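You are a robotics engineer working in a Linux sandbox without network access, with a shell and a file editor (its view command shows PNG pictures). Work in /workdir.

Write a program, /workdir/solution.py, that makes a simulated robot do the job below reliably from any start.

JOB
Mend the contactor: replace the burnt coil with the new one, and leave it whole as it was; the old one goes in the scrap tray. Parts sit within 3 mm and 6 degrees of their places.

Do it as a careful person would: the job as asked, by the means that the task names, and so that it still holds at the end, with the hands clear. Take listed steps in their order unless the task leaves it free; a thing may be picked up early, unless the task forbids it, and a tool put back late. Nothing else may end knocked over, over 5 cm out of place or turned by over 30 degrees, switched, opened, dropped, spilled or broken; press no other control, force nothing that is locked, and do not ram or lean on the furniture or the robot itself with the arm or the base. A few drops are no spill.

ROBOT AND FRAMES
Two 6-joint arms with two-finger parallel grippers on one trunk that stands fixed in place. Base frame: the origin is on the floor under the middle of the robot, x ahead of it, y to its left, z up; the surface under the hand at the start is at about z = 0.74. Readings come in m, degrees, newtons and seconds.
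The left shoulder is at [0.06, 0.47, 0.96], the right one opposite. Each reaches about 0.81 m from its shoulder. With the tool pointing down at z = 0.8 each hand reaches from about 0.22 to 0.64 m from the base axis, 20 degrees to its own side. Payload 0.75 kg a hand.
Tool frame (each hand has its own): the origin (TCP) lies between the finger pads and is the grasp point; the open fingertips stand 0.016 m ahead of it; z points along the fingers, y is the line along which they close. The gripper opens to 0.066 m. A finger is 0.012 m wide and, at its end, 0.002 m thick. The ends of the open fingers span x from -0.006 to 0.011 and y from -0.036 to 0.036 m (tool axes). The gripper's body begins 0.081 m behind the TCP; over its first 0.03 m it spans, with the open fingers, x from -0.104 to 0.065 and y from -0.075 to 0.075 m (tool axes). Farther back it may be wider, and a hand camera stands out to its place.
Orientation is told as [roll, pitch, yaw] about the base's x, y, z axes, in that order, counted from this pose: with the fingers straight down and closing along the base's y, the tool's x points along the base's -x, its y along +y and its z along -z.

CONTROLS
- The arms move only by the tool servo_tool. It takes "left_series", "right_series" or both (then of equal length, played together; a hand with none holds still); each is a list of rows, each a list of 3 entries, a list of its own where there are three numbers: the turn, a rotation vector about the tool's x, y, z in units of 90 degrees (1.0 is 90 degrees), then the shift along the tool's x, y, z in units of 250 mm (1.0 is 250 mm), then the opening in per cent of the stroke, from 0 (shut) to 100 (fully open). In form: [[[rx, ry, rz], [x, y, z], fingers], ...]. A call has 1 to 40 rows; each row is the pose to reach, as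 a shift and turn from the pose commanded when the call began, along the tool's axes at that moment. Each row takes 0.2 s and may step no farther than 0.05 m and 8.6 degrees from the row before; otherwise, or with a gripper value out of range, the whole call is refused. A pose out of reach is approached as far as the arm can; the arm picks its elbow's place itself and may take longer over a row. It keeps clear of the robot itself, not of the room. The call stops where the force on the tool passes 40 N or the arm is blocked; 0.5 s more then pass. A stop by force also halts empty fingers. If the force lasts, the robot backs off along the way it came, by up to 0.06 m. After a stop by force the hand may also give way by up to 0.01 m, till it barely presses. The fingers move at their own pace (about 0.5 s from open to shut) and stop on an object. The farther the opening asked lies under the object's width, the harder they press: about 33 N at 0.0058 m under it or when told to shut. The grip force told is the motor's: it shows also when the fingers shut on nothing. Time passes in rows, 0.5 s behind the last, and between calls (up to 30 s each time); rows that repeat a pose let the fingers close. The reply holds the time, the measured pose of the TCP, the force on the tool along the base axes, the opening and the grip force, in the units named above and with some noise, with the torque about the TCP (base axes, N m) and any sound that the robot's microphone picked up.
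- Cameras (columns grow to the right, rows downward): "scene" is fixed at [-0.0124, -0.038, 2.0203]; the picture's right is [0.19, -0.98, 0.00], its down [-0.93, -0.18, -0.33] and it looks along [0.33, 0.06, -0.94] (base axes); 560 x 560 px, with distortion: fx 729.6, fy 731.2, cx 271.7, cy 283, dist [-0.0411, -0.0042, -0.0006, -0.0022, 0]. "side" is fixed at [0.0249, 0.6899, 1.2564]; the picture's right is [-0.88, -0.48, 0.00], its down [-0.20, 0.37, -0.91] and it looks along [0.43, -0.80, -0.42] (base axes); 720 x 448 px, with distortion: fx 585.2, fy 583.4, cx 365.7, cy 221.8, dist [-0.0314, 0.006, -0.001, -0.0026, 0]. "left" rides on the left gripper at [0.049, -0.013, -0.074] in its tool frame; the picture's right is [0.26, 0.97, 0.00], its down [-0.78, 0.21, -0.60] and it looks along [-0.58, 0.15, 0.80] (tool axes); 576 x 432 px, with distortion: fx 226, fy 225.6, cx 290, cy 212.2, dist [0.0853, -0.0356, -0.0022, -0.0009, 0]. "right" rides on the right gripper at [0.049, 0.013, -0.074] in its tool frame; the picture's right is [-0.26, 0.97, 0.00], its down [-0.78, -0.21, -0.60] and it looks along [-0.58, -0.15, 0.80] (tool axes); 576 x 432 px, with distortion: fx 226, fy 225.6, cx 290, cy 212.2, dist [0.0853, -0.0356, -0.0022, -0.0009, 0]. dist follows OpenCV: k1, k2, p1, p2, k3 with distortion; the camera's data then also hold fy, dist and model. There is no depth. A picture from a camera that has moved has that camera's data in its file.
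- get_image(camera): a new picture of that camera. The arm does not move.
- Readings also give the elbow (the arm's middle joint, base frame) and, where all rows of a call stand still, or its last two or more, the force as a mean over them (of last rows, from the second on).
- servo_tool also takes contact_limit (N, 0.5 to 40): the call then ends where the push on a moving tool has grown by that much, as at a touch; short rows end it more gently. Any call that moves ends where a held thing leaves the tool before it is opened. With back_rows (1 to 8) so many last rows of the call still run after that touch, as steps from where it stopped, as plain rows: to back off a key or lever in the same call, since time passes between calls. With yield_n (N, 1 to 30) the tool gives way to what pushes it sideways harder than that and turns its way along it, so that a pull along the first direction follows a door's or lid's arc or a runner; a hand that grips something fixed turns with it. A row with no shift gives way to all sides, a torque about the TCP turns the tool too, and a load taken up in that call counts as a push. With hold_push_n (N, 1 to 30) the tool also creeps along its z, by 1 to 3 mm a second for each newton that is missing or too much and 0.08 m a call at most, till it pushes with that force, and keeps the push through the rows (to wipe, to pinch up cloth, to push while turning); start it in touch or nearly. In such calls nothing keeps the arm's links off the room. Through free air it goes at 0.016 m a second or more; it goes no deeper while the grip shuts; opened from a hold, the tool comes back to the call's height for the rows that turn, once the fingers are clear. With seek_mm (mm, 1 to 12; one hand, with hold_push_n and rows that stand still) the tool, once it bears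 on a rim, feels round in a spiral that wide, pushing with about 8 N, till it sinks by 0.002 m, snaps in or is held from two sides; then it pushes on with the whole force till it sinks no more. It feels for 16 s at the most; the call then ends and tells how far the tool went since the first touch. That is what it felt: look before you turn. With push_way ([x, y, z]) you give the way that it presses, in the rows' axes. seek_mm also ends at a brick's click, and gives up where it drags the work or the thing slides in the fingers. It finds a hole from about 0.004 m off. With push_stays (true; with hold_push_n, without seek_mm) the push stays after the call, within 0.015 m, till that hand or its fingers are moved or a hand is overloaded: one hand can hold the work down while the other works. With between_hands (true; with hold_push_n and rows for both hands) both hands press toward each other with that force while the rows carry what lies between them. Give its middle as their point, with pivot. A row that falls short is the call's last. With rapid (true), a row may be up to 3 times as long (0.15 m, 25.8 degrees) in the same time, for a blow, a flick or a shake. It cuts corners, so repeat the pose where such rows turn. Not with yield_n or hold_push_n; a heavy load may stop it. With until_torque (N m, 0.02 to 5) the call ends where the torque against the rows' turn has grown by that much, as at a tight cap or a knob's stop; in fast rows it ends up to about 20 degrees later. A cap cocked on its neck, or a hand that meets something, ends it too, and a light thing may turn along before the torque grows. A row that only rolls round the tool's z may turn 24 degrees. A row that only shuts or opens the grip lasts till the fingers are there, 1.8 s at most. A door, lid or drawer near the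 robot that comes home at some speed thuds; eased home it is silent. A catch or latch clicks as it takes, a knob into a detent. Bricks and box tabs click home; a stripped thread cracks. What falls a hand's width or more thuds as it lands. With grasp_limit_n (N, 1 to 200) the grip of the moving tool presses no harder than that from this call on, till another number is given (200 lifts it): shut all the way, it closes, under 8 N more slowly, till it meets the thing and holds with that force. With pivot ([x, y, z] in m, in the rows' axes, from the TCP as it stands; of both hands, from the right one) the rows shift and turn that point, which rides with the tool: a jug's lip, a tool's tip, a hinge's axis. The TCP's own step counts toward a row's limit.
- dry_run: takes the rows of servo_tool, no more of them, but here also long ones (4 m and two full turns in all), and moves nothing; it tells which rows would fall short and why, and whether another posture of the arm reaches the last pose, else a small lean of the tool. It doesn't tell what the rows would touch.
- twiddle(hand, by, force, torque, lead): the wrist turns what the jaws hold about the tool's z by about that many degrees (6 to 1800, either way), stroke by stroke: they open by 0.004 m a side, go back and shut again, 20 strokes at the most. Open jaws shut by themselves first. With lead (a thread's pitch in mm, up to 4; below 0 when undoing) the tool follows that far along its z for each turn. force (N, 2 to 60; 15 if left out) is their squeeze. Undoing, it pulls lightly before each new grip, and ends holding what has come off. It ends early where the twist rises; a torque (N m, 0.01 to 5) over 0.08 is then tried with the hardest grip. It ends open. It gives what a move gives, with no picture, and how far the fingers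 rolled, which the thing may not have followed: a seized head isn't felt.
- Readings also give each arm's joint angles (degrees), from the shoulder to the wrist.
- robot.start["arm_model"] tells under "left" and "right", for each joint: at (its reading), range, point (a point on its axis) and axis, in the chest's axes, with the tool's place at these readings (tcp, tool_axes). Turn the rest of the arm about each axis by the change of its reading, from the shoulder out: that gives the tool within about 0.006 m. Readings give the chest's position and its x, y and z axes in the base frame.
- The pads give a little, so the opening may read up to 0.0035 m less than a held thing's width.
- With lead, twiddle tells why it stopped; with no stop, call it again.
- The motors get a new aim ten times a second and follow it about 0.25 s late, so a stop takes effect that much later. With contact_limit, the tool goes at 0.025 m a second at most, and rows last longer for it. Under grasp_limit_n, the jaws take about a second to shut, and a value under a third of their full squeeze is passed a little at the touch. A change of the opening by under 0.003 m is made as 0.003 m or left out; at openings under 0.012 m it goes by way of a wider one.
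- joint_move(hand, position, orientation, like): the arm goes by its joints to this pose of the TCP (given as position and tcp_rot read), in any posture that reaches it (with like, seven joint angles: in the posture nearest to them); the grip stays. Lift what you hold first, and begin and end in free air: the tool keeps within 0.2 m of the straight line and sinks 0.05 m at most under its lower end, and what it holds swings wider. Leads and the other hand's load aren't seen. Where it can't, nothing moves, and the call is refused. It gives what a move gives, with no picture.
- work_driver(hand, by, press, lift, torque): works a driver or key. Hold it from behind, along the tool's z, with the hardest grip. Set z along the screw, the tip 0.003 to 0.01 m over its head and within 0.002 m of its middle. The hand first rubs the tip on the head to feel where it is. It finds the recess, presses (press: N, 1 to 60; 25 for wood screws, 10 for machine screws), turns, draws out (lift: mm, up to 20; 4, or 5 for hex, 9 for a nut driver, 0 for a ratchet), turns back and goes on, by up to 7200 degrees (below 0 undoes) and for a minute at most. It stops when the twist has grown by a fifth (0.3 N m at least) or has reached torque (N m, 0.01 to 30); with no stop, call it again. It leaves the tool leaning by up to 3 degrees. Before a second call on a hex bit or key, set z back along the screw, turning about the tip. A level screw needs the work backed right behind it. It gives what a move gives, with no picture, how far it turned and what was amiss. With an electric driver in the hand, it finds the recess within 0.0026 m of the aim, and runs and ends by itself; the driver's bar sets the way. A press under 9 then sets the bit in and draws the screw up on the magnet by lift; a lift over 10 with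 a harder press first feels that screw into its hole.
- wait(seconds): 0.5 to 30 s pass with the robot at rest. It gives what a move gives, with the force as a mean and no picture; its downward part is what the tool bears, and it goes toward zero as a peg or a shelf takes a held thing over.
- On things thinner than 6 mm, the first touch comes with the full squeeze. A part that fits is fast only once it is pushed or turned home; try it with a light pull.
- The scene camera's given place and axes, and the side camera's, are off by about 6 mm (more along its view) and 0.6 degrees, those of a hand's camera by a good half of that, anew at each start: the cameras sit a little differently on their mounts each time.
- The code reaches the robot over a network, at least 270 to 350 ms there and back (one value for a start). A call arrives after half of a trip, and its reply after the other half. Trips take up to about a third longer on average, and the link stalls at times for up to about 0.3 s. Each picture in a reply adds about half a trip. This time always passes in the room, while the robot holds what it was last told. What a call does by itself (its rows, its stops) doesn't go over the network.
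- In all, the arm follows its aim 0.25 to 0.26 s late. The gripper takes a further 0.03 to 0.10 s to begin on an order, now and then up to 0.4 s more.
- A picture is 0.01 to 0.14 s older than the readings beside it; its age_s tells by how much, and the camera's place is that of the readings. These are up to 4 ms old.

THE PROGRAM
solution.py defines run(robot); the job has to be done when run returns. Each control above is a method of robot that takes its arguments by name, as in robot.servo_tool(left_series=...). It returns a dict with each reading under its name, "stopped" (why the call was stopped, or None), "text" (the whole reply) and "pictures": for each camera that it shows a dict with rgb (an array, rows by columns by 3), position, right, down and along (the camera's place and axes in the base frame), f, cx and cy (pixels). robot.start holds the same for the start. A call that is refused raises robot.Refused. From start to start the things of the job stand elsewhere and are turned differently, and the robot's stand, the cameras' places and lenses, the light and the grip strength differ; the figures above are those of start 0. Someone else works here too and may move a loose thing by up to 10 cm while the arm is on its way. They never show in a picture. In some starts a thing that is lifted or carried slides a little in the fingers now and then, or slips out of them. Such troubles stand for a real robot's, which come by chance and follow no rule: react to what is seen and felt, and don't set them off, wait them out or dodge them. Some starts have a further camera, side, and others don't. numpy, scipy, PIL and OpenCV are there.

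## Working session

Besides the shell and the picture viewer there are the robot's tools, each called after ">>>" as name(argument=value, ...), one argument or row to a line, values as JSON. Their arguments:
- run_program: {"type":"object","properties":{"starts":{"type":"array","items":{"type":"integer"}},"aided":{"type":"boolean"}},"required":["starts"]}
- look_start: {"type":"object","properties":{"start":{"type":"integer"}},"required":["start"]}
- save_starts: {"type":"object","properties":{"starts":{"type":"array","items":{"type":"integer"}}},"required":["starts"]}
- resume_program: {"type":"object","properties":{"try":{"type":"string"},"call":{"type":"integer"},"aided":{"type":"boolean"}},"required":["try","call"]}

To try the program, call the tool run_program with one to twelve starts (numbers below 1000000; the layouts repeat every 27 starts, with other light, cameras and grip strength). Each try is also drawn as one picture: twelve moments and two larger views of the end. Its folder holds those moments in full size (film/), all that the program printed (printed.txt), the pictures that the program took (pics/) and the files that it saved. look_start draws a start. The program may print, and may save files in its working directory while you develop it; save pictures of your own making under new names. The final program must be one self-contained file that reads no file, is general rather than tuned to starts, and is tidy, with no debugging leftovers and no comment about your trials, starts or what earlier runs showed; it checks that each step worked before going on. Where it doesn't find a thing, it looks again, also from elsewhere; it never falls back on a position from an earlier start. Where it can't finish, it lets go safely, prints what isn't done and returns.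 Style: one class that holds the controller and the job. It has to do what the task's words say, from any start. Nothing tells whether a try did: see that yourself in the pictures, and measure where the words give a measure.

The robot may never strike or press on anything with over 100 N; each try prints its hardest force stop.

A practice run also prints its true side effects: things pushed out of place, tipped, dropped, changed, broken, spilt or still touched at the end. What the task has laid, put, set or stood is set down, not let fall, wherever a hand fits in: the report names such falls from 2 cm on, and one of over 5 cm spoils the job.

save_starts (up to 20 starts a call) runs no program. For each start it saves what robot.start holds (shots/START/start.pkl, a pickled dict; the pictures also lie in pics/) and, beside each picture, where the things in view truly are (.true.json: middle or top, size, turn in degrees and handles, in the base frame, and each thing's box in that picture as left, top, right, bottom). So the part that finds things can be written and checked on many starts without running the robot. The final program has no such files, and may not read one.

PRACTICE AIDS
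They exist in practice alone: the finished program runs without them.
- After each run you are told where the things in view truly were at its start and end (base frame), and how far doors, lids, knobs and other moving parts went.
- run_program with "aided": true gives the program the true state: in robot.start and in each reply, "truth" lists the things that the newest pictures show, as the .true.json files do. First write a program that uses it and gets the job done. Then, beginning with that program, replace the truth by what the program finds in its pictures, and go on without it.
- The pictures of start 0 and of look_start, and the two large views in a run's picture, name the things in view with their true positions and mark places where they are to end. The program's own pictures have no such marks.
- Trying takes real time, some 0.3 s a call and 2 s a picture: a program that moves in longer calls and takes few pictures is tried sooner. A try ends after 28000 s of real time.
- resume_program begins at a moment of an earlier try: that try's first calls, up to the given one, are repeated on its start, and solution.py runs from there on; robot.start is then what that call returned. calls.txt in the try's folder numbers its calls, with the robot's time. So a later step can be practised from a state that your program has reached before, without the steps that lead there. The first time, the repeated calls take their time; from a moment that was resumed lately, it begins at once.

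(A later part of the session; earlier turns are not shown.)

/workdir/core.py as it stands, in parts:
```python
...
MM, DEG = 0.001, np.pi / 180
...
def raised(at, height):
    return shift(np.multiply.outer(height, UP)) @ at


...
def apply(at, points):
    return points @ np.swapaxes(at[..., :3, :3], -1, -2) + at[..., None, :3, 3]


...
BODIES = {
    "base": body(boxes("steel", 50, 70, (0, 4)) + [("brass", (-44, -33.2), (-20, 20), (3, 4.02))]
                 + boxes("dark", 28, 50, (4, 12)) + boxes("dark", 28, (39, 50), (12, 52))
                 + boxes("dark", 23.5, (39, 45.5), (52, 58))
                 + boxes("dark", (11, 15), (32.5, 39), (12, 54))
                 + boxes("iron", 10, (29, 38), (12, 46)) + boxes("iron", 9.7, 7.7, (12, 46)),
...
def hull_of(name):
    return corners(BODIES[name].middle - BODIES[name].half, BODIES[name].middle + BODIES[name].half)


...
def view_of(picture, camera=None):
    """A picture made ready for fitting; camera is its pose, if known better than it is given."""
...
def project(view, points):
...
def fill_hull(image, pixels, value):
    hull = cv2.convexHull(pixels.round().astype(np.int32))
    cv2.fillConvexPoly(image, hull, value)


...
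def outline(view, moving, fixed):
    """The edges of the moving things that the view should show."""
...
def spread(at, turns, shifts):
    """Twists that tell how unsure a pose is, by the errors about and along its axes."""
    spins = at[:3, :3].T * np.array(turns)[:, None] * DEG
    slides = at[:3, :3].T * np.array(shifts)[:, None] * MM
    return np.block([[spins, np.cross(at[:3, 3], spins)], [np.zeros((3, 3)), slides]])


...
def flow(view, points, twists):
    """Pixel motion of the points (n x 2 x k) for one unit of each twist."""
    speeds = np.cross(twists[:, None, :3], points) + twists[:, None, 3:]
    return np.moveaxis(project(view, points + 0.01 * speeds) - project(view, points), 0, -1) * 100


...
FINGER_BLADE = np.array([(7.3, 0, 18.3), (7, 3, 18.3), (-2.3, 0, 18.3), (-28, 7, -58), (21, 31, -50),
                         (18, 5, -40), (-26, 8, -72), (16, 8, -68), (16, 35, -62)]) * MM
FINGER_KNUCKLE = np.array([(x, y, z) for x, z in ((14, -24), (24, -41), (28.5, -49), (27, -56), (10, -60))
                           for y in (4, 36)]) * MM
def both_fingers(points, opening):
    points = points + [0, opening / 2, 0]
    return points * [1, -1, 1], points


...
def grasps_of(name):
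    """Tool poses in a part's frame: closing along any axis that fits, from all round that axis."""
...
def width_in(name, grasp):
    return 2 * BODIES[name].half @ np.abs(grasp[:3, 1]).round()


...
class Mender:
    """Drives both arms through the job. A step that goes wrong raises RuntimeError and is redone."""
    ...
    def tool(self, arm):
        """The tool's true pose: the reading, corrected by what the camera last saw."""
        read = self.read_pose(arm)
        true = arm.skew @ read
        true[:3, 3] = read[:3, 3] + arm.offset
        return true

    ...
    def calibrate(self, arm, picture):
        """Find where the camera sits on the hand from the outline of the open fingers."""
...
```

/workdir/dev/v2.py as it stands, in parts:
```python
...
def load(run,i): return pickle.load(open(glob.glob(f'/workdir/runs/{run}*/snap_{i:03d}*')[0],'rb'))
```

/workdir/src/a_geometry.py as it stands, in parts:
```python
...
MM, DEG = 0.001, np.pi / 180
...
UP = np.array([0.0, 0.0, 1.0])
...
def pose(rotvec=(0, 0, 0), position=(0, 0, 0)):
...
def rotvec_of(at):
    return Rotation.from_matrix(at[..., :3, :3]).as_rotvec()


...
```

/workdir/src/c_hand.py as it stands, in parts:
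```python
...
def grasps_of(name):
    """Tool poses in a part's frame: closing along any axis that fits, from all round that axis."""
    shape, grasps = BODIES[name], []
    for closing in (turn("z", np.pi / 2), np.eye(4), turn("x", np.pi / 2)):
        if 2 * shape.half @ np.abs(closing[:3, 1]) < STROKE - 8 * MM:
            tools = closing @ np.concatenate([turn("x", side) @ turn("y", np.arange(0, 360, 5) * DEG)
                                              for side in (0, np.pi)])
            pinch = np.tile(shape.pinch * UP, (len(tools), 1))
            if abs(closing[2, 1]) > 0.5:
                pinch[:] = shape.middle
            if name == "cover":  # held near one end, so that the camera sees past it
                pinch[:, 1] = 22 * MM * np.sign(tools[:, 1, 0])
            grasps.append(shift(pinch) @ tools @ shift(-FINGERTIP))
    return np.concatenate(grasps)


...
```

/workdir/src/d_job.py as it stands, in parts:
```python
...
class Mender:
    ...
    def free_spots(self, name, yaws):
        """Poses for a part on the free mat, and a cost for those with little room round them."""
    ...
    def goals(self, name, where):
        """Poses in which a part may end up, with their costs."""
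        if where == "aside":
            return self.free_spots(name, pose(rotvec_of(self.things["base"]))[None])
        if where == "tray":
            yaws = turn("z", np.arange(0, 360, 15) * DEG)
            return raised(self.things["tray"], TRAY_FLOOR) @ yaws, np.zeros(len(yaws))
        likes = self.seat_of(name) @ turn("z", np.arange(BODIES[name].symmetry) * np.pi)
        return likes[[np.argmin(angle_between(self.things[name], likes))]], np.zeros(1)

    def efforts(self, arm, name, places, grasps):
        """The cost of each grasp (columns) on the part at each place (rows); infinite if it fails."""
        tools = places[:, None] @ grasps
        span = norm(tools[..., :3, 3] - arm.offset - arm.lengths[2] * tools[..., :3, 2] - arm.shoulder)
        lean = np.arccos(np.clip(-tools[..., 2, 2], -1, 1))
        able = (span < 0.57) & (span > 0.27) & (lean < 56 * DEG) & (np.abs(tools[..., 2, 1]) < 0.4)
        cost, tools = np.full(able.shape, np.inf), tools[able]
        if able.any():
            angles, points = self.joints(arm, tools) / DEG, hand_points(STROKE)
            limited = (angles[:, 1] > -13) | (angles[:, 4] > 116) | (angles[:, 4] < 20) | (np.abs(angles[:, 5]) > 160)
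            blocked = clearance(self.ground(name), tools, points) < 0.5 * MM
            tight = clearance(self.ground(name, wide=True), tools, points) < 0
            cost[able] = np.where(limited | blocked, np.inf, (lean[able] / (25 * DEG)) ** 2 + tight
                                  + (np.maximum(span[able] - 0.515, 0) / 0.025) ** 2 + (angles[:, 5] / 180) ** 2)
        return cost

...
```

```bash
            _state['moves'].append(dict(q0=q0, q1=q1, qg=qg, f0=f0, l0=l0, l1=arm.lead.copy(), w0=w0, free=free, n=len(tools), e=e, F=s.reading[arm.side + '_wrist_force'], by=sys._getframe(2).f_code.co_name))
            if VERBOSE > 1: print(f'     mv t={_t():.0f} n={len(tools)} z={(s.tool(arm)[2,3]-TABLE)*1000:.1f} e={e} want={(qg-q0)/DEG} miss={(q1-qg)/DEG} F={s.reading[arm.side+"_wrist_force"]}')
    def calibrate(s, arm, picture):
        Mender.calibrate(s, arm, picture)
        if VERBOSE > 1: print('   mount', arm.side, round(arm.mount_score, 2), arm.mount[:3, 3] * 1000)
    def plan(s, name, where):
        arm, g, goal, final = r = Mender.plan(s, name, where)
        a, b = s.things[name] @ g, goal @ g
        d = lambda t: f'{t[:3,3]*1000} lean {np.arcsin(t[2,0])/-DEG:.0f} span {norm(t[:3,3]-arm.lengths[2]*t[:3,2]-arm.shoulder):.3f} roll {s.joints(arm,t)[5]/DEG:.0f}'
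        print(f't={_t():.0f} PLAN {name}->{where} {arm.side} final={final} from {d(a)} to {d(b)}')
        return r
    def set_fingers(s, arm, o):
        Mender.set_fingers(s, arm, o)
        if o == 0: print(f'  t={_t():.0f} grip {s.width(arm)*1000:.1f} F={s.reading[arm.side+"_wrist_force"]} skew={rotvec_of(arm.skew)/DEG} off={arm.offset*1000}')
    def line_up(s, arm, seat, *a):
        Mender.line_up(s, arm, seat, *a); m = inverse(seat) @ s.tool(arm) @ arm.grip
        print(f'  t={_t():.0f} lined up {m[:3,3]*1000} {rotvec_of(m)/DEG}')
    def descend(s, arm, goal, *a):
        r = Mender.descend(s, arm, goal, *a)
        print(f'  t={_t():.0f} descend touch={r} e={(s.tool(arm)-goal)[:3,3]*1000} F={s.reading[arm.side+"_wrist_force"]}')
        return r
    def see_seated(s, arm, view, name):
        Mender.see_seated(s, arm, view, name); m = inverse(s.seat_of(name)) @ s.things[name]
        print(f'  t={_t():.0f} SEATED? {name} {m[:3,3]*1000} {rotvec_of(m)/DEG}')
def run(robot):
    p = Proxy(robot); _state.update(n=0, fits=[], moves=[]); m = _state['m'] = Dev(p)
    try: m.mend()
    except Exception: print(traceback.format_exc())
    print('END t', _t(), 'calls', len(p.log), 'pics', _state['n'], 'cpu', round(time.process_time()))
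    if not hasattr(robot, 'offline'): pickle.dump(dict(start=robot.start, log=p.log, fits=_state['fits'], moves=_state['moves']), open('record.pkl', 'wb'))
E
cat > dev/build.sh <<'E'
#!/bin/bash
cd /workdir; cat src/a_geometry.py src/b_vision.py src/c_hand.py src/d_job.py > core.py
if [ "$1" = final ]; then cp core.py solution.py; else cat core.py dev/hook.py | sed "s/^VERBOSE = 1/VERBOSE = ${1:-1}/" > solution.py; fi
python3 -m py_compile solution.py && wc -l core.py
E
chmod +x dev/build.sh; dev/build.sh 2
cat > dev/p1.py <<'E'
import sys,pickle,json,glob,time
exec(open('/workdir/core.py').read())
np.set_printoptions(suppress=True,precision=2,linewidth=200)
class R: pass
for s in eval(sys.argv[1]):
    st=pickle.load(open(f'/workdir/shots/{s}/start.pkl','rb'));th={}
    for f in glob.glob(f'/workdir/shots/{s}/pics/*.true.json'):
        for t in json.load(open(f))['things']:
            if 'centre' in t: th[t['name']]=t
    r=R();r.start=st;m=Mender(r)
    if s==0:
        for a in m.arms:
            q=joints_for(a,m.read_pose(a));print(q/DEG,st[a.side+'_joint angles'],np.abs(tool_for(a,q)-m.read_pose(a)).max())
    P=lambda t:shift([*t['centre'][:2],TABLE])@turn('z',(t['yaw']+90)*DEG)
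    m.things={'base':P(th['arc cover']),'tray':P(th['scrap tray']),'new coil':P(th['new coil'])}
    m.things.update({p:m.seat_of(p) for p,_ in STEPS[:4]});b=m.things['base'][:3,3]
    X,Y=MAP_POINTS[...,0],MAP_POINTS[...,1]
    if 'leaflet' in th: L=inverse(P(th['leaflet']));far=apply(L,MAP_POINTS)[...,0]<-.075
    else: far=X<b[0]+.13
    m.mat=(X>b[0]-.2)&(np.abs(Y-b[1])<.3)&far
    m.backdrop=(TABLE+np.minimum(2*distance_from(m.mat),np.where(X>b[0],.15,.015))).astype(np.float32)
    out=f'{s:2d}';t0=time.time()
    for name,where in STEPS:
        for k in range(3):
            try: arm,g,goal,final=m.plan(name,where)
            except RuntimeError as e: out+=' FAIL';break
            d=lambda t:f'{np.arcsin(t[2,0])/-DEG:.0f}/{norm(t[:3,3]-arm.lengths[2]*t[:3,2]-arm.shoulder)*1000:.0f}'
            a,c=m.things[name]@g,goal@g
            out+=f' |{name[:3]} {arm.side[0]} {d(a)}>{norm(c[:3,3]-arm.lengths[2]*c[:3,2]-arm.shoulder)*1000:.0f}'+(f'{(goal[:2,3]-b[:2])*1000}'.replace('.','').replace('  ',' ') if where=='aside' or not final else '')
            m.things[name]=goal
            if final: break
    print(out,round(time.time()-t0,1))
E
python3 dev/p1.py "range(27)"
```

```text
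1072 core.py
[-50.04 -71.34  61.42   0.   100.7  -50.03] [50.0, 7.4, 0.0, 72.7, 0.0, 100.7, 50.0] 2.220446049250313e-16
[ 53.18 -55.6   62.9   -0.04  83.42  53.09] [53.2, 23.2, 0.0, 74.1, 0.0, 83.4, 53.0] 2.1337098754514727e-16
 0 |cov l 5/519>409[-10 185] |car l 10/520>337[-130 125] |arm l 10/519>511[ 90 165] |bur l 10/518>456 |new r 0/504>470[-130 -175] |new l 20/537>494 |arm l 10/511>519 |car l 10/337>520 |cov l 5/409>519 2.0
 1 |cov l -0/513>446[ 0 185] |car l 5/514>421[-120 -15] |arm l -0/523>355[-120 125] |bur l 5/511>513[-140 -155] |bur r 20/525>561 |new r 15/498>529[-140 -175] |new l 5/527>528 |arm l -0/355>523 |car l 5/421>514 |cov l -0/446>513 1.6
 2 |cov l 5/519>409[-10 185] |car l 10/520>378[-130  65] |arm l 10/520>311[-110 205] |bur l 10/518>530[-150 -135] |bur r 5/477>509 |new l -5/524>527 |arm l 10/311>520 |car l 10/378>520 |cov l 5/409>519 1.1
 3 |cov r 5/519>460[-130  5] |car l 10/529>392[-10 165] |arm l 10/529>328[-110 165] |bur r 10/519>352 |new r 5/418>535 |arm l 10/328>529 |car l 10/392>529 |cov r 5/460>519 0.9
 4 |cov l 5/519>409[-10 185] |car l 10/520>378[-130  65] |arm l 10/520>311[-110 205] |bur l 20/494>537[-130 -175] |bur r 5/455>511 |new l 0/518>540 |arm l 10/311>520 |car l 10/378>520 |cov l 5/409>519 1.5
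 5 |cov l 15/526>436[ 10 175] |car l 20/528>475[-130 -45] |arm l 20/527>339[-90 195] |bur l 25/514>537[-130 -145] |bur r 0/454>499 |new l -15/491>535 |arm l 20/339>527 |car l 20/475>528 |cov l 15/436>526 1.3
 6 |cov l -0/502>363[-10 175] |car l -0/520>461[-130  -5] |arm l -0/519>343[-110 135] |bur r 20/529>360 |new l -5/568>533 |arm l -0/343>519 |car l -0/461>520 |cov l -0/363>502 0.9
 7 |cov l -0/461>346[-20 175] |car l -0/475>398[-120  -5] |arm l -0/474>292[-120 135] |bur l -0/472>503[-120 -125] |bur r 5/521>512 |new l 10/497>496 |arm l -0/292>474 |car l -0/398>475 |cov l -0/346>461 2.5
 8 |cov l 5/519>384[-20 175] |car l 10/520>435[-120  15] |arm l 10/519>322[-120 155] |bur r 20/558>387 |new r 20/530>558 |arm l 10/322>519 |car l 10/435>520 |cov l 5/384>519 1.0
 9 |cov l 5/519>409[-10 185] |car l 10/520>424[-130  5] |arm l 10/519>341[-110 145] |bur l 20/494>522[ -70 -115] |bur r 10/517>381 |new l 10/542>518 |arm l 10/341>519 |car l 10/424>520 |cov l 5/409>519 1.7
10 |cov l 5/528>454[ 0 175] |car l 10/529>435[-120  -5] |arm l 10/529>355[-120 135] |bur l 20/507>557 |new l 5/507>513[-140 -105] |new l 10/500>527 |arm l 10/355>529 |car l 10/435>529 |cov l 5/454>528 1.4
11 |cov l 15/535>474[ 20 185] |car l 20/536>451[-120 -15] |arm l 20/536>366[-120 125] |bur l 35/507>541[-140 -215] |bur r 20/430>520 |new r -5/517>529[-140 -115] |new l 20/514>534 |arm l 20/366>536 |car l 20/451>536 |cov l 15/474>535 1.7
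12 |cov l -0/470>387[-10 185] |car l -0/482>301[-130 125] |arm l 15/450>535[ -10 -155] |bur l -0/479>414 |new l -10/527>502 |arm l 15/535>450 |car l -0/301>482 |cov l -0/387>470 0.7
13 |cov l 15/532>500[ 10 185] |car l 15/540>442[-130 -35] |arm l 15/539>378[-130 105] |bur l 20/530>569 |new l -20/523>460[-110 225] |new l -15/380>536 |arm l 15/378>539 |car l 15/442>540 |cov l 15/500>532 1.7
14 |cov l -0/499>402[-10 175] |car l -0/512>422[-130  -5] |arm l -0/512>340[-110 135] |bur l -0/510>477[-150 -85] |bur r 15/533>508 |new l -0/555>510 |arm l -0/340>512 |car l -0/422>512 |cov l -0/402>499 1.3
15 |cov l 15/526>436[ 10 175] |car l 20/528>353[-130 115] |arm l 20/527>348[-70 215] |bur l 20/526>461 |new r -30/511>561 |arm l 20/348>527 |car l 20/353>528 |cov l 15/436>526 2.4
16 |cov l 5/518>384[-20 175] |car l 10/520>452[-120  -5] |arm l 10/519>336[-120 135] |bur r 20/559>402 |new r -25/426>541 |arm l 10/336>519 |car l 10/452>520 |cov l 5/384>518 1.0
17 |cov l -0/470>387[-10 185] |car l -0/482>312[-130 105] |arm l -0/481>285[-110 225] |bur l 15/449>522 |new l -0/399>479 |arm l -0/285>481 |car l -0/312>482 |cov l -0/387>470 0.7
18 |cov l 5/529>454[ 0 175] |car l 10/529>449[-120 -25] |arm l 10/529>365[-120 115] |bur l 20/508>548[-120 -205] |bur r 20/510>526 |new l 10/507>527 |arm l 10/365>529 |car l 10/449>529 |cov l 5/454>529 1.4
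19 |cov l -0/502>363[-10 175] |car l -0/520>461[-130  -5] |arm l -0/519>343[-110 135] |bur r 20/529>403 |new l 20/538>457 |arm l -0/343>519 |car l -0/461>520 |cov l -0/363>502 1.1
20 |cov l 15/526>436[ 10 175] |car l 20/528>459[-130 -25] |arm l 20/527>353[-130 115] |bur l 20/526>537[-130 -125] |bur r 0/471>499 |new r -35/481>550 |arm l 20/353>527 |car l 20/459>528 |cov l 15/436>526 2.8
21 |cov l 15/527>436[ 10 175] |car l 20/528>411[-130  35] |arm l 20/528>349[-90 175] |bur r -35/550>509[-130 -205] |bur r -0/406>499 |new r -0/504>501[-130 -85] |new l 20/510>526 |arm l 20/349>528 |car l 20/411>528 |cov l 15/436>527 2.5
22 |cov l 5/519>384[-20 175] |car l 10/520>435[-120  15] |arm l 10/520>322[-120 155] |bur r 20/558>422 FAIL |arm l 10/322>520 |car l 10/435>520 |cov l 5/384>519 1.7
23 |cov l -0/499>402[-10 175] |car l -0/513>363[-130  75] |arm l -0/512>510[ 90 155] |bur l 5/498>523[-130 -145] |bur r 10/507>527 |new l -0/450>510 |arm l -0/510>512 |car l -0/363>513 |cov l -0/402>499 1.5
24 |cov l 15/535>474[ 20 185] |car l 20/536>411[-120  45] |arm l -20/533>378[-80 185] |bur l 30/515>539[-140 -195] |bur r 20/416>531 |new l 20/484>534 |arm l -20/378>533 |car l 20/411>536 |cov l 15/474>535 1.2
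25 |cov l 5/529>454[ 0 175] |car l 10/530>449[-120 -25] |arm l 10/529>365[-120 115] |bur l 20/508>559 |new r 30/533>487[-140 -105] |new l -5/537>535 |arm l 10/365>529 |car l 10/449>530 |cov l 5/454>529 1.6
26 |cov l 5/519>409[-10 185] |car l 10/520>408[-130  25] |arm l 10/519>511[ 90 165] |bur l 20/494>555[-130 -195] |bur r 5/439>511 |new l 10/501>518 |arm l 10/511>519 |car l 10/408>520 |cov l 5/409>519 1.7
```

```bash
cd /workdir; cat > dev/p2.py <<'E'
import sys,pickle
exec(open('/workdir/core.py').read())
np.set_printoptions(suppress=True,precision=2,linewidth=200)
st=pickle.load(open('/workdir/shots/4/start.pkl','rb'))
class R: pass
r=R();r.start=st;m=Mender(r);arm=m.arms[0];pic=st['pictures']['left'];m.calibrate(arm,pic)
for name,inside in(('new coil',[]),('armature',['new coil']),('carrier',['new coil','armature']),('cover',['new coil','armature','carrier'])):
    sh=BODIES[name];G=grasps_of(name)
    for side in(1,-1):
      out=f'{name:9s} cam {side:+d}y'
      for lean in(-35,-25,-15,0,10,15,20,25,30,35):
        k=[g for g in G if g[1,0]*side>.3 and abs(g[0,1])>.9 and g[2,2]<0 and abs(np.arcsin(-g[2,0])/DEG-lean)<1][0]
        at=raised(np.eye(4),sh.rim+.003);tool=at@k;v=view_of(pic,tool@arm.mount);w=width_in(name,k)
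        for shape in (FINGER_BLADE, FINGER_KNUCKLE):
            for finger in both_fingers(shape,w): fill_hull(v.free,project(v,apply(tool,finger)),0)
        v.free=cv2.erode(v.free,np.ones((7,7),np.uint8))
        base={'base':np.eye(4),**{n:raised(np.eye(4),BODIES[n].seat) for n in inside}}
        foot=apply(at,hull_of(name)[::2]);var=0;ns=[]
        for mv,fx,tw in((base,{name:at},spread(tool*[0,0,0,1]+np.diag([1,1,1,0]),[.7]*3,[2]*3)),({name:at},base,spread(tool,(.6,2.5,.6),(2,.6,2)))):
            e=outline(v,mv,fx);J=np.einsum('ni,nik->nk',e.normals,flow(v,e.points,tw));wt=e.weights*np.where(e.crease,.3,1)/10/.3**2
            C=np.linalg.inv((J.T*wt)@J+np.eye(6));S=np.cross(tw[:,None,:3],foot)+tw[:,None,3:]
            var=var+np.einsum('kna,kl,lna->na',S,C,S);ns.append(e.weights[~e.crease].sum())
        s=np.sqrt(var).max(0)*1000;out+=f' |{lean}: {s[0]:.2f} {s[1]:.2f} n{ns[0]:.0f}'
      print(out)
E
python3 dev/p2.py
```

```text
new coil  cam +1y |-35: 0.12 0.13 n474 |-25: 0.11 0.09 n470 |-15: 0.13 0.11 n525 |0: 0.14 0.09 n450 |10: 0.13 0.10 n406 |15: 0.13 0.11 n405 |20: 0.13 0.12 n394 |25: 0.13 0.14 n358 |30: 0.14 0.15 n320 |35: 0.15 0.17 n271
new coil  cam -1y |-35: 0.12 0.13 n464 |-25: 0.11 0.09 n451 |-15: 0.13 0.11 n497 |0: 0.15 0.09 n417 |10: 0.15 0.11 n369 |15: 0.15 0.12 n368 |20: 0.16 0.14 n340 |25: 0.16 0.16 n299 |30: 0.16 0.18 n270 |35: 0.17 0.19 n236
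armature  cam +1y |-35: 0.17 0.11 n428 |-25: 0.15 0.09 n550 |-15: 0.14 0.09 n574 |0: 0.15 0.12 n581 |10: 0.16 0.16 n580 |15: 0.16 0.20 n587 |20: 0.17 0.21 n574 |25: 0.18 0.21 n547 |30: 0.20 0.21 n521 |35: 0.22 0.23 n455
armature  cam -1y |-35: 0.18 0.11 n381 |-25: 0.16 0.09 n488 |-15: 0.15 0.09 n500 |0: 0.15 0.12 n503 |10: 0.16 0.16 n497 |15: 0.16 0.20 n503 |20: 0.17 0.21 n470 |25: 0.19 0.21 n453 |30: 0.20 0.21 n403 |35: 0.22 0.23 n354
carrier   cam +1y |-35: 0.15 0.11 n389 |-25: 0.17 0.10 n443 |-15: 0.17 0.09 n529 |0: 0.17 0.09 n506 |10: 0.16 0.11 n535 |15: 0.16 0.12 n514 |20: 0.17 0.13 n513 |25: 0.18 0.14 n495 |30: 0.18 0.16 n478 |35: 0.20 0.18 n445
carrier   cam -1y |-35: 0.15 0.11 n371 |-25: 0.17 0.10 n403 |-15: 0.17 0.09 n483 |0: 0.17 0.09 n428 |10: 0.16 0.11 n461 |15: 0.17 0.12 n450 |20: 0.18 0.13 n446 |25: 0.18 0.14 n431 |30: 0.18 0.16 n404 |35: 0.20 0.18 n360
cover     cam +1y |-35: 0.65 1.01 n52 |-25: 0.66 0.97 n56 |-15: 0.59 0.40 n148 |0: 0.22 0.14 n256 |10: 0.20 0.14 n229 |15: 0.17 0.14 n241 |20: 0.17 0.14 n246 |25: 0.19 0.14 n243 |30: 0.20 0.14 n234 |35: 0.20 0.14 n228
cover     cam -1y |-35: 0.65 1.01 n52 |-25: 0.66 0.97 n55 |-15: 0.59 0.40 n148 |0: 0.22 0.14 n256 |10: 0.20 0.14 n229 |15: 0.18 0.14 n230 |20: 0.18 0.14 n230 |25: 0.21 0.15 n221 |30: 0.25 0.16 n205 |35: 0.27 0.17 n195
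```

```bash
cd /workdir; python3 - <<'E'
s=open('src/c_hand.py').read()
s=s.replace("""            pinch = np.tile(shape.pinch * UP, (len(tools), 1))
            if abs(closing[2, 1]) > 0.5:
                pinch[:] = shape.middle
            if name == "cover":  # held near one end, so that the camera sees past it
                pinch[:, 1] = 22 * MM * np.sign(tools[:, 1, 0])
""","""            pinch = shape.middle if abs(closing[2, 1]) > 0.5 else shape.pinch * UP
            if name == "cover":  # held near one end and leaning outward, so that the camera sees past it
                tools = tools[tools[:, 2, 0] < 0.05]
                pinch = pinch + np.outer(np.sign(tools[:, 1, 0]), [0, 22 * MM, 0])
""")
open('src/c_hand.py','w').write(s)
s=open('src/d_job.py').read()
s=s.replace("(np.maximum(span[able] - 0.515, 0) / 0.025) ** 2","(np.maximum(span[able] - 0.51, 0) / 0.025) ** 3")
s=s.replace("""            return self.free_spots(name, pose(rotvec_of(self.things["base"]))[None])
""","""            spots, costs = self.free_spots(name, pose(rotvec_of(self.things["base"]))[None])
            return spots, costs + 10 * np.maximum(0.14 - np.abs(spots[:, 1, 3]), 0)  # leaves the middle free
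""")
open('src/d_job.py','w').write(s)
E
dev/build.sh 2
```

```text
1072 core.py
```

>>> run_program(
  starts=[4],
)

```text
start 4: the program ran to its end; ended at 395 s after 226 calls; force stops 0; side effects: none; picture: runs/008_start4/film.png
truly, at the start (base frame, m): new coil middle [0.329, 0.031, 0.755], turned 119.0 degrees; arc cover middle [0.45, 0.095, 0.809], turned -90.0 degrees; burnt coil middle [0.45, 0.095, 0.767], turned -90.0 degrees; scrap tray top [0.455, -0.12, 0.744], turned -90.0 degrees; scrap tray middle [0.455, -0.12, 0.755], turned -90.0 degrees; brown plug middle [0.335, -0.321, 0.746], turned -90.0 degrees; blue plug middle [0.375, -0.321, 0.746], turned -90.0 degrees; green plug middle [0.295, -0.333, 0.746], turned -90.0 degrees; leaflet middle [0.654, 0.085, 0.873], turned -92.0 degrees; black plug middle [0.415, -0.333, 0.746], turned -90.0 degrees; grey plug middle [0.255, -0.345, 0.746], turned -90.0 degrees
truly, at the end (base frame, m): new coil middle [0.45, 0.095, 0.767], turned -90.0 degrees; iron armature middle [0.369, 0.298, 0.748], turned -91.0 degrees; contact carrier middle [0.451, 0.257, 0.75], turned -91.0 degrees; arc cover middle [0.308, 0.177, 0.757], turned -90.0 degrees; burnt coil middle [0.454, -0.121, 0.759], turned -45.0 degrees; scrap tray top [0.455, -0.12, 0.744], turned -90.0 degrees; green plug middle [0.295, -0.333, 0.746], turned -90.0 degrees; grey plug middle [0.255, -0.345, 0.746], turned -90.0 degrees; brown plug middle [0.335, -0.321, 0.746], turned -90.0 degrees; blue plug middle [0.375, -0.321, 0.746], turned -90.0 degrees; black plug middle [0.415, -0.333, 0.746], turned -90.0 degrees; scrap tray middle [0.455, -0.12, 0.755], turned -90.0 degrees; wiring chart middle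 [0.749, -0.42, 0.873], turned -90.0 degrees
mature is not where it was expected.
     mv t=361 n=4 z=113.6 e=[ 4.3 -1.8  5.3] want=[ 0.   -4.12 -1.36  1.15  5.33 -1.69] miss=[ 0.07 -0.64 -0.34 -0.25 -0.29  0.4 ] F=[-0.8, 0.4, -10.2]
     mv t=366 n=15 z=240.3 e=[ 0.46 -1.02  0.29] want=[ 22.17 -22.59  -0.57  13.22  25.65 -76.91] miss=[ 0.01 -0.36  0.29 -0.32 -0.57  0.06] F=[3.1, -0.7, -7.6]
   fit p40 ['armature'] s=0.92 n=61 u=1.4 d=[ 1.1  12.77  0.01] r=[-0.    0.   -0.43]
   fit p40 ['armature'] s=0.89 n=61 u=1.9 d=[  0.46 -16.96  -0.02] r=[ 0.    0.   -0.38]
   fit p40 ['armature'] s=0.31 n=62 u=0.2 d=[0.12 1.86 0.  ] r=[-0.    0.    0.47]
t=366 PLAN armature->seat left final=True from [361.23 300.43 764.16] lean 10 span 0.331 roll 83 to [442.11  99.21 810.16] lean 10 span 0.511 roll 55
     mv t=372 n=16 z=78.9 e=[-2.7   1.66 -4.81] want=[-22.19  26.69   2.24 -14.4  -30.93  78.41] miss=[ 0.13  0.92 -0.2   0.07  0.69  0.21] F=[3.0, -0.2, 6.5]
   fit p41 ['armature'] s=0.45 n=171 u=0.9 d=[ 4.37 -4.82  0.31] r=[ 0.43 -1.09  0.42]
Moving the armature: the armature is not where it was expected.
     mv t=375 n=4 z=112.3 e=[ 3.3 -1.2  4.4] want=[ 0.   -4.14 -1.35  1.22  5.33 -1.78] miss=[-0.11 -0.66 -0.13  0.23 -0.43 -0.19] F=[-0.5, 0.7, -10.3]
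     mv t=381 n=15 z=241.1 e=[ 0.46 -1.32  1.09] want=[ 22.2  -22.48  -1.06  13.27  26.16 -76.78] miss=[ 0.02 -0.41  0.17 -0.42 -0.41  0.2 ] F=[1.4, -0.4, -7.9]
   fit p42 ['armature'] s=0.94 n=61 u=1.4 d=[ 1.18 12.51  0.01] r=[-0.    0.   -0.31]
   fit p42 ['armature'] s=0.94 n=61 u=1.9 d=[  0.53 -17.16  -0.02] r=[ 0.   0.  -0.3]
   fit p42 ['armature'] s=0.36 n=62 u=0.3 d=[0.09 2.23 0.  ] r=[-0.   0.   0.2]
t=381 PLAN armature->seat left final=True from [361.31 300.17 764.16] lean 10 span 0.331 roll 83 to [442.11  99.21 810.16] lean 10 span 0.511 roll 55
     mv t=386 n=16 z=77.6 e=[-3.77  2.32 -6.11] want=[-22.24  26.74   2.34 -14.29 -31.11  78.12] miss=[ 0.02  1.09 -0.16  0.46  0.78 -0.55] F=[3.4, 0.4, 6.1]
   fit p43 ['armature'] s=0.43 n=169 u=1.0 d=[ 4.04 -4.44  0.89] r=[ 0.95 -0.34  1.09]
Moving the armature: the armature is not where it was expected.
     mv t=390 n=4 z=111.1 e=[ 2.5 -2.5  4. ] want=[ 0.   -4.14 -1.33  1.17  5.32 -1.71] miss=[-0.12 -0.44 -0.32 -0.25 -0.06  0.63] F=[-1.7, 0.2, -9.9]
Not done: armature to seat, carrier to seat, cover to seat
     mv t=395 n=15 z=241.3 e=[ 0.26 -1.32  1.29] want=[ 22.31 -22.93  -0.71  13.38  25.46 -76.75] miss=[ 0.02 -0.45  0.18 -0.43 -0.37  0.  ] F=[3.2, -0.4, -8.6]
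END t 394.8 calls 226 pics 44 cpu 36
```

```bash
cd /workdir; grep -v "mv t" runs/008_start4/printed.txt | cut -c1-170 | head -110
```

```text
   mount left 0.99 [ 46.88 -12.45 -74.7 ]
   mount right 0.88 [ 45.41  11.92 -75.83]
   fit p0 ['base', 'cover'] s=0.72 n=403 u=1.2 d=[10.4   0.34 -0.03] r=[ 0.01 -0.01  0.12]
   fit p0 ['base', 'cover'] s=0.35 n=412 u=2.0 d=[17.84 -1.31  0.02] r=[-0.    0.   -1.98]
   fit p0 ['base', 'cover'] s=0.14 n=386 u=1.2 d=[ 1.45 10.48  0.01] r=[0.   0.   0.05]
   fit p0 ['tray'] s=0.62 n=222 u=0.9 d=[ 3.98 -7.39  0.01] r=[ 0.   -0.   -0.16]
   fit p0 ['tray'] s=0.17 n=198 u=1.6 d=[ 6.7  12.35  0.01] r=[-0.    0.   -0.83]
   fit p0 ['tray'] s=0.18 n=203 u=2.7 d=[23.63  6.01  0.02] r=[-0.    0.    0.18]
   fit p0 ['new coil'] s=0.76 n=109 u=1.2 d=[9.85 3.48 0.01] r=[ 0.    0.   -1.06]
   fit p0 ['new coil'] s=0.78 n=111 u=2.5 d=[-22.51  -0.97  -0.02] r=[ 0.   -0.   -0.96]
   fit p0 ['new coil'] s=0.74 n=111 u=3.0 d=[ -3.82 -26.81  -0.02] r=[ 0.   -0.   -0.77]
t=8 PLAN cover->aside left final=True from [442.07 119.62 822.15] lean 5 span 0.511 roll 51 to [299.96 201.08 770.15] lean 5 span 0.348 roll 49
   fit p1 ['base', 'cover', 'carrier', 'armature', 'burnt coil'] s=0.95 n=1097 u=1.2 d=[ 2.92  0.72 -1.82] r=[-0.16  2.44 -1.14]
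   fit p2 ['base', 'cover', 'carrier', 'armature', 'burnt coil'] s=0.94 n=1164 u=0.6 d=[ 0.27 -1.15  0.78] r=[-0.29 -0.14 -0.05]
  t=29 descend touch=False e=[-1.32  1.35 -1.21] F=[3.2, -2.1, 5.1]
  t=36 grip 55.0 F=[-1.5, 2.8, 3.5] skew=[ 0.46 -2.29  1.18] off=[-8.05 -0.43  0.94]
   fit p3 ['cover'] s=0.93 n=741 u=0.8 d=[ 0.43 -0.24  0.22] r=[ 0.25  0.17 -0.04]
  t=44 descend touch=True e=[ 0.8   0.15 19.81] F=[0.0, -0.1, 17.8]
   fit p4 ['cover'] s=0.99 n=787 u=0.4 d=[ 1.28  0.19 -0.76] r=[0.92 0.09 0.45]
t=50 PLAN carrier->aside left final=True from [442.11  99.21 816.66] lean 10 span 0.512 roll 55 to [440.   260.66 764.16] lean 10 span 0.418 roll 77
   fit p5 ['base', 'carrier', 'armature', 'burnt coil'] s=0.73 n=1097 u=0.3 d=[ 0.69 -2.02 -0.3 ] r=[-0.4  -0.12 -0.27]
   fit p6 ['base', 'carrier', 'armature', 'burnt coil'] s=0.73 n=1127 u=0.4 d=[-0.54  0.16 -0.37] r=[-0.01  0.14  0.12]
  t=64 descend touch=False e=[ 1.1  -0.08  0.51] F=[1.2, -0.6, 5.4]
  t=71 grip 31.2 F=[8.7, -7.8, -0.8] skew=[-0.05 -2.41  1.34] off=[-8.19  0.72  2.17]
   fit p7 ['carrier'] s=0.59 n=369 u=1.6 d=[-0.14  0.39 -0.62] r=[-3.79 -0.11  0.  ]
  t=80 descend touch=True e=[ 3.04 -0.67 19.93] F=[6.8, -1.4, 12.9]
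   fit p8 ['carrier'] s=0.56 n=382 u=0.5 d=[ 3.18 -1.66 -0.54] r=[ 0.32 -0.33 -0.32]
t=87 PLAN armature->aside left final=True from [442.11  99.21 810.16] lean 10 span 0.511 roll 55 to [360.   300.66 764.16] lean 10 span 0.329 roll 83
   fit p9 ['base', 'armature', 'burnt coil'] s=0.80 n=967 u=0.4 d=[-0.29 -0.2   0.87] r=[-0.82  0.08 -0.11]
   fit p10 ['base', 'armature', 'burnt coil'] s=0.78 n=1042 u=0.4 d=[ 0.44 -0.66 -0.2 ] r=[ 0.02 -0.14  0.08]
  t=101 descend touch=False e=[0.44 0.03 0.25] F=[3.3, -2.8, 5.5]
  t=104 grip 19.5 F=[-7.5, 5.3, 4.5] skew=[ 0.43 -2.03  1.37] off=[-8.34  0.23  2.11]
   fit p11 ['armature'] s=0.80 n=137 u=1.3 d=[ 0.75  0.02 -0.17] r=[-0.71 -0.19 -0.11]
  t=113 descend touch=True e=[ 1.72 -0.96 19.71] F=[-13.1, 5.2, 9.7]
   fit p12 ['armature'] s=0.48 n=253 u=0.9 d=[ 5.13 -2.47 -0.79] r=[ 0.67 -1.51  0.91]
Moving the armature: the armature is not where it was expected.
   fit p13 ['armature'] s=0.92 n=61 u=0.9 d=[1.27 8.37 0.01] r=[-0.    0.   -0.35]
   fit p13 ['armature'] s=0.93 n=61 u=2.3 d=[  2.35 -20.4   -0.02] r=[ 0.    0.   -0.33]
   fit p13 ['armature'] s=0.39 n=62 u=0.1 d=[0.02 0.87 0.  ] r=[ 0.  0. -0.]
t=128 PLAN burnt coil->tray left final=False from [442.11 102.35 781.77] lean 20 span 0.486 roll 69 to [278.7  -76.42 769.77] lean 20 span 0.521 roll 9
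   fit p14 ['base', 'burnt coil'] s=0.73 n=1010 u=0.5 d=[ 0.44 -1.92  1.12] r=[-0.03  0.03 -0.22]
   fit p15 ['base', 'burnt coil'] s=0.76 n=965 u=0.6 d=[-0.68  0.67 -0.53] r=[-0.01  0.13  0.04]
  t=144 descend touch=False e=[ 0.19  0.49 -1.14] F=[-0.3, -0.9, 5.7]
  t=146 grip 47.5 F=[3.0, -0.5, 6.5] skew=[ 0.47 -2.19  1.55] off=[-8.3   1.44  1.53]
   fit p16 ['burnt coil'] s=0.76 n=302 u=2.1 d=[ 0.74 -0.39 -1.44] r=[3.96 1.55 0.03]
  t=156 descend touch=True e=[ 2.18 -0.25 19.39] F=[-8.2, 18.6, 7.9]
   fit p17 ['burnt coil'] s=0.84 n=345 u=0.8 d=[ 3.63  1.88 -1.62] r=[ 1.65 -0.76 -0.1 ]
t=162 PLAN burnt coil->tray right final=True from [283.74 -79.45 770.15] lean 5 span 0.437 roll 45 to [ 444.21 -112.12  774.15] lean 5 span 0.508 roll -2
   mount right 0.9 [ 45.45  12.02 -75.83]
   fit p18 ['burnt coil'] s=0.89 n=314 u=0.9 d=[ 3.   -3.58  0.22] r=[ 0.88 -0.39 -3.46]
   mount right 0.95 [ 45.46  11.94 -75.78]
   fit p19 ['burnt coil'] s=0.84 n=356 u=0.4 d=[ 0.41  0.45 -0.74] r=[ 0.13  0.08 -0.06]
  t=182 descend touch=False e=[0.39 0.11 0.13] F=[0.4, 2.7, 6.1]
  t=189 grip 45.2 F=[7.5, 12.3, -1.3] skew=[-1.    0.34 -0.  ] off=[-2.49  4.66  0.48]
   fit p20 ['burnt coil'] s=0.67 n=325 u=0.5 d=[-0.51 -0.43  0.27] r=[ 0.12 -0.16  0.15]
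   fit p20 ['tray'] s=0.72 n=478 u=1.5 d=[ 9.19 -0.88 -1.04] r=[ 1.97 -0.23 -2.44]
  t=201 descend touch=True e=[-0.49 -0.03 21.58] F=[-6.7, -3.6, 8.6]
   fit p21 ['burnt coil'] s=0.75 n=343 u=1.6 d=[-1.38 -1.34  0.92] r=[-1.08  0.71  0.22]
t=207 PLAN new coil->seat left final=True from [323.83  30.04 769.71] lean -5 span 0.531 roll 4 to [442.11 102.6  781.71] lean -5 span 0.519 roll -129
   fit p22 ['new coil'] s=0.81 n=366 u=0.9 d=[0.07 3.67 4.57] r=[0.01 0.21 0.83]
   fit p23 ['new coil'] s=0.79 n=342 u=0.7 d=[-0.01  0.03 -1.31] r=[-0.19  0.14 -0.11]
  t=228 descend touch=False e=[-1.15  1.04 -3.37] F=[2.8, -2.4, 6.1]
  t=235 grip 47.3 F=[-0.8, 1.5, 6.6] skew=[-0.99 -1.76  1.58] off=[-8.3   1.44 -0.26]
   fit p24 ['new coil'] s=0.83 n=291 u=1.9 d=[-1.06  0.51 -0.05] r=[-0.08 -0.38  0.07]
   fit p24 ['base'] s=0.84 n=425 u=0.7 d=[-0.58  2.69 -2.42] r=[-0.73  0.41  0.32]
   fit p25 ['new coil'] s=0.83 n=289 u=0.3 d=[-0.05  0.06  0.04] r=[ 0.2  -0.12  0.08]
   fit p25 ['base'] s=0.83 n=500 u=0.6 d=[-0.17 -0.31  0.69] r=[0.07 0.09 0.22]
   fit p26 ['new coil'] s=0.82 n=292 u=0.2 d=[ 0.02 -0.01  0.26] r=[ 0.21 -0.06  0.03]
   fit p26 ['base'] s=0.84 n=540 u=0.6 d=[0.38 0.08 0.16] r=[0.26 0.01 0.03]
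   fit p27 ['new coil'] s=0.84 n=289 u=0.2 d=[-0.02  0.02 -0.25] r=[-0.17 -0.04  0.  ]
   fit p27 ['base'] s=0.83 n=502 u=0.9 d=[-0.04  0.2  -1.05] r=[-0.04  0.05  0.03]
  t=257 lined up [ 0.13 -0.26 39.4 ] [-0.12 -0.1   0.08]
  t=271 descend touch=True e=[0.27 0.2  5.69] F=[-10.2, 8.1, 9.9]
   fit p28 ['base', 'new coil'] s=0.84 n=1126 u=0.7 d=[ 0.31 -0.08  0.65] r=[-0.15 -0.07 -0.17]
   fit p28 ['new coil'] s=0.89 n=315 u=0.5 d=[0.42 0.03 0.11] r=[0.   0.58 0.05]
  t=277 SEATED? new coil [ 0.68 -0.24  1.81] [-0.12  0.48  0.13]
t=277 PLAN armature->seat left final=True from [361.5  300.41 764.16] lean 10 span 0.331 roll 83 to [442.11  99.21 810.16] lean 10 span 0.511 roll 55
   fit p29 ['armature'] s=0.41 n=167 u=1.0 d=[ 5.12 -5.58  0.94] r=[ 0.54 -0.54  0.13]
Moving the armature: the armature is not where it was expected.
   fit p30 ['armature'] s=0.91 n=61 u=1.1 d=[ 0.33 10.17  0.01] r=[-0.    0.   -0.36]
   fit p30 ['armature'] s=0.90 n=61 u=2.1 d=[  1.37 -18.77  -0.02] r=[ 0.    0.   -0.33]
   fit p30 ['armature'] s=0.35 n=62 u=0.1 d=[-0.79  0.68  0.  ] r=[0.  0.  0.2]
t=296 PLAN armature->seat left final=True from [361.39 300.53 764.16] lean 10 span 0.331 roll 83 to [442.11  99.21 810.16] lean 10 span 0.511 roll 55
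   fit p31 ['armature'] s=0.49 n=169 u=1.0 d=[ 3.58 -4.63  1.07] r=[ 0.97 -0.03  1.47]
Moving the armature: the armature is not where it was expected.
   fit p32 ['armature'] s=0.91 n=61 u=1.0 d=[ 0.86 -8.7  -0.01] r=[ 0.    0.   -0.68]
   fit p32 ['armature'] s=0.92 n=61 u=2.2 d=[-0.2  20.07  0.02] r=[-0.    0.   -0.62]
   fit p32 ['armature'] s=0.61 n=61 u=1.3 d=[  2.2  -11.07  -0.01] r=[ 0.    0.   -0.22]
t=310 PLAN armature->seat left final=True from [361.5  300.86 764.16] lean 10 span 0.331 roll 84 to [442.11  99.21 810.16] lean 10 span 0.511 roll 55
   fit p33 ['armature'] s=0.45 n=169 u=1.1 d=[ 3.91 -4.99  0.65] r=[0.74 0.4  1.94]
Moving the armature: the armature is not where it was expected.
   fit p34 ['armature'] s=0.91 n=61 u=1.4 d=[ 1.21 12.63  0.01] r=[-0.    0.   -0.28]
   fit p34 ['armature'] s=0.92 n=61 u=1.8 d=[  2.31 -16.12  -0.02] r=[ 0.    0.   -0.32]
   fit p34 ['armature'] s=0.33 n=62 u=0.2 d=[0.46 0.75 0.  ] r=[-0.    0.    1.03]
t=324 PLAN armature->seat left final=True from [361.33 300.29 764.16] lean 10 span 0.331 roll 83 to [442.11  99.21 810.16] lean 10 span 0.511 roll 55
   fit p35 ['armature'] s=0.42 n=170 u=0.9 d=[ 3.86 -4.9  -0.13] r=[ 0.28 -1.11  0.95]
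Moving the armature: the armature is not where it was expected.
   fit p36 ['armature'] s=0.89 n=61 u=1.0 d=[ 0.73 -8.54 -0.01] r=[ 0.   0.  -0.3]
   fit p36 ['armature'] s=0.89 n=61 u=2.2 d=[-0.37 20.14  0.02] r=[-0.    0.   -0.19]
   fit p36 ['armature'] s=0.59 n=61 u=1.3 d=[  1.97 -11.33  -0.01] r=[ 0.    0.   -0.36]
t=338 PLAN armature->seat left final=True from [361.37 301.02 764.16] lean 10 span 0.330 roll 83 to [442.11  99.21 810.16] lean 10 span 0.511 roll 55
   fit p37 ['armature'] s=0.46 n=169 u=1.0 d=[ 4.5  -5.28  0.91] r=[ 0.69 -0.42  1.  ]
Moving the armature: the armature is not where it was expected.
   fit p38 ['armature'] s=0.87 n=61 u=0.9 d=[ 0.71 -8.47 -0.01] r=[ 0.    0.   -0.47]
   fit p38 ['armature'] s=0.87 n=61 u=2.2 d=[-0.43 20.15  0.02] r=[-0.    0.   -0.47]
   fit p38 ['armature'] s=0.58 n=61 u=1.3 d=[  1.9  -11.16  -0.01] r=[ 0.    0.   -0.09]
t=352 PLAN armature->seat left final=True from [361.36 301.09 764.16] lean 10 span 0.330 roll 83 to [442.11  99.21 810.16] lean 10 span 0.511 roll 55
   fit p39 ['armature'] s=0.43 n=228 u=1.0 d=[ 3.66 -5.16  0.35] r=[ 0.64 -1.24  1.84]
Moving the armature: the armature is not where it was expected.
   fit p40 ['armature'] s=0.92 n=61 u=1.4 d=[ 1.1  12.77  0.01] r=[-0.    0.   -0.43]
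```

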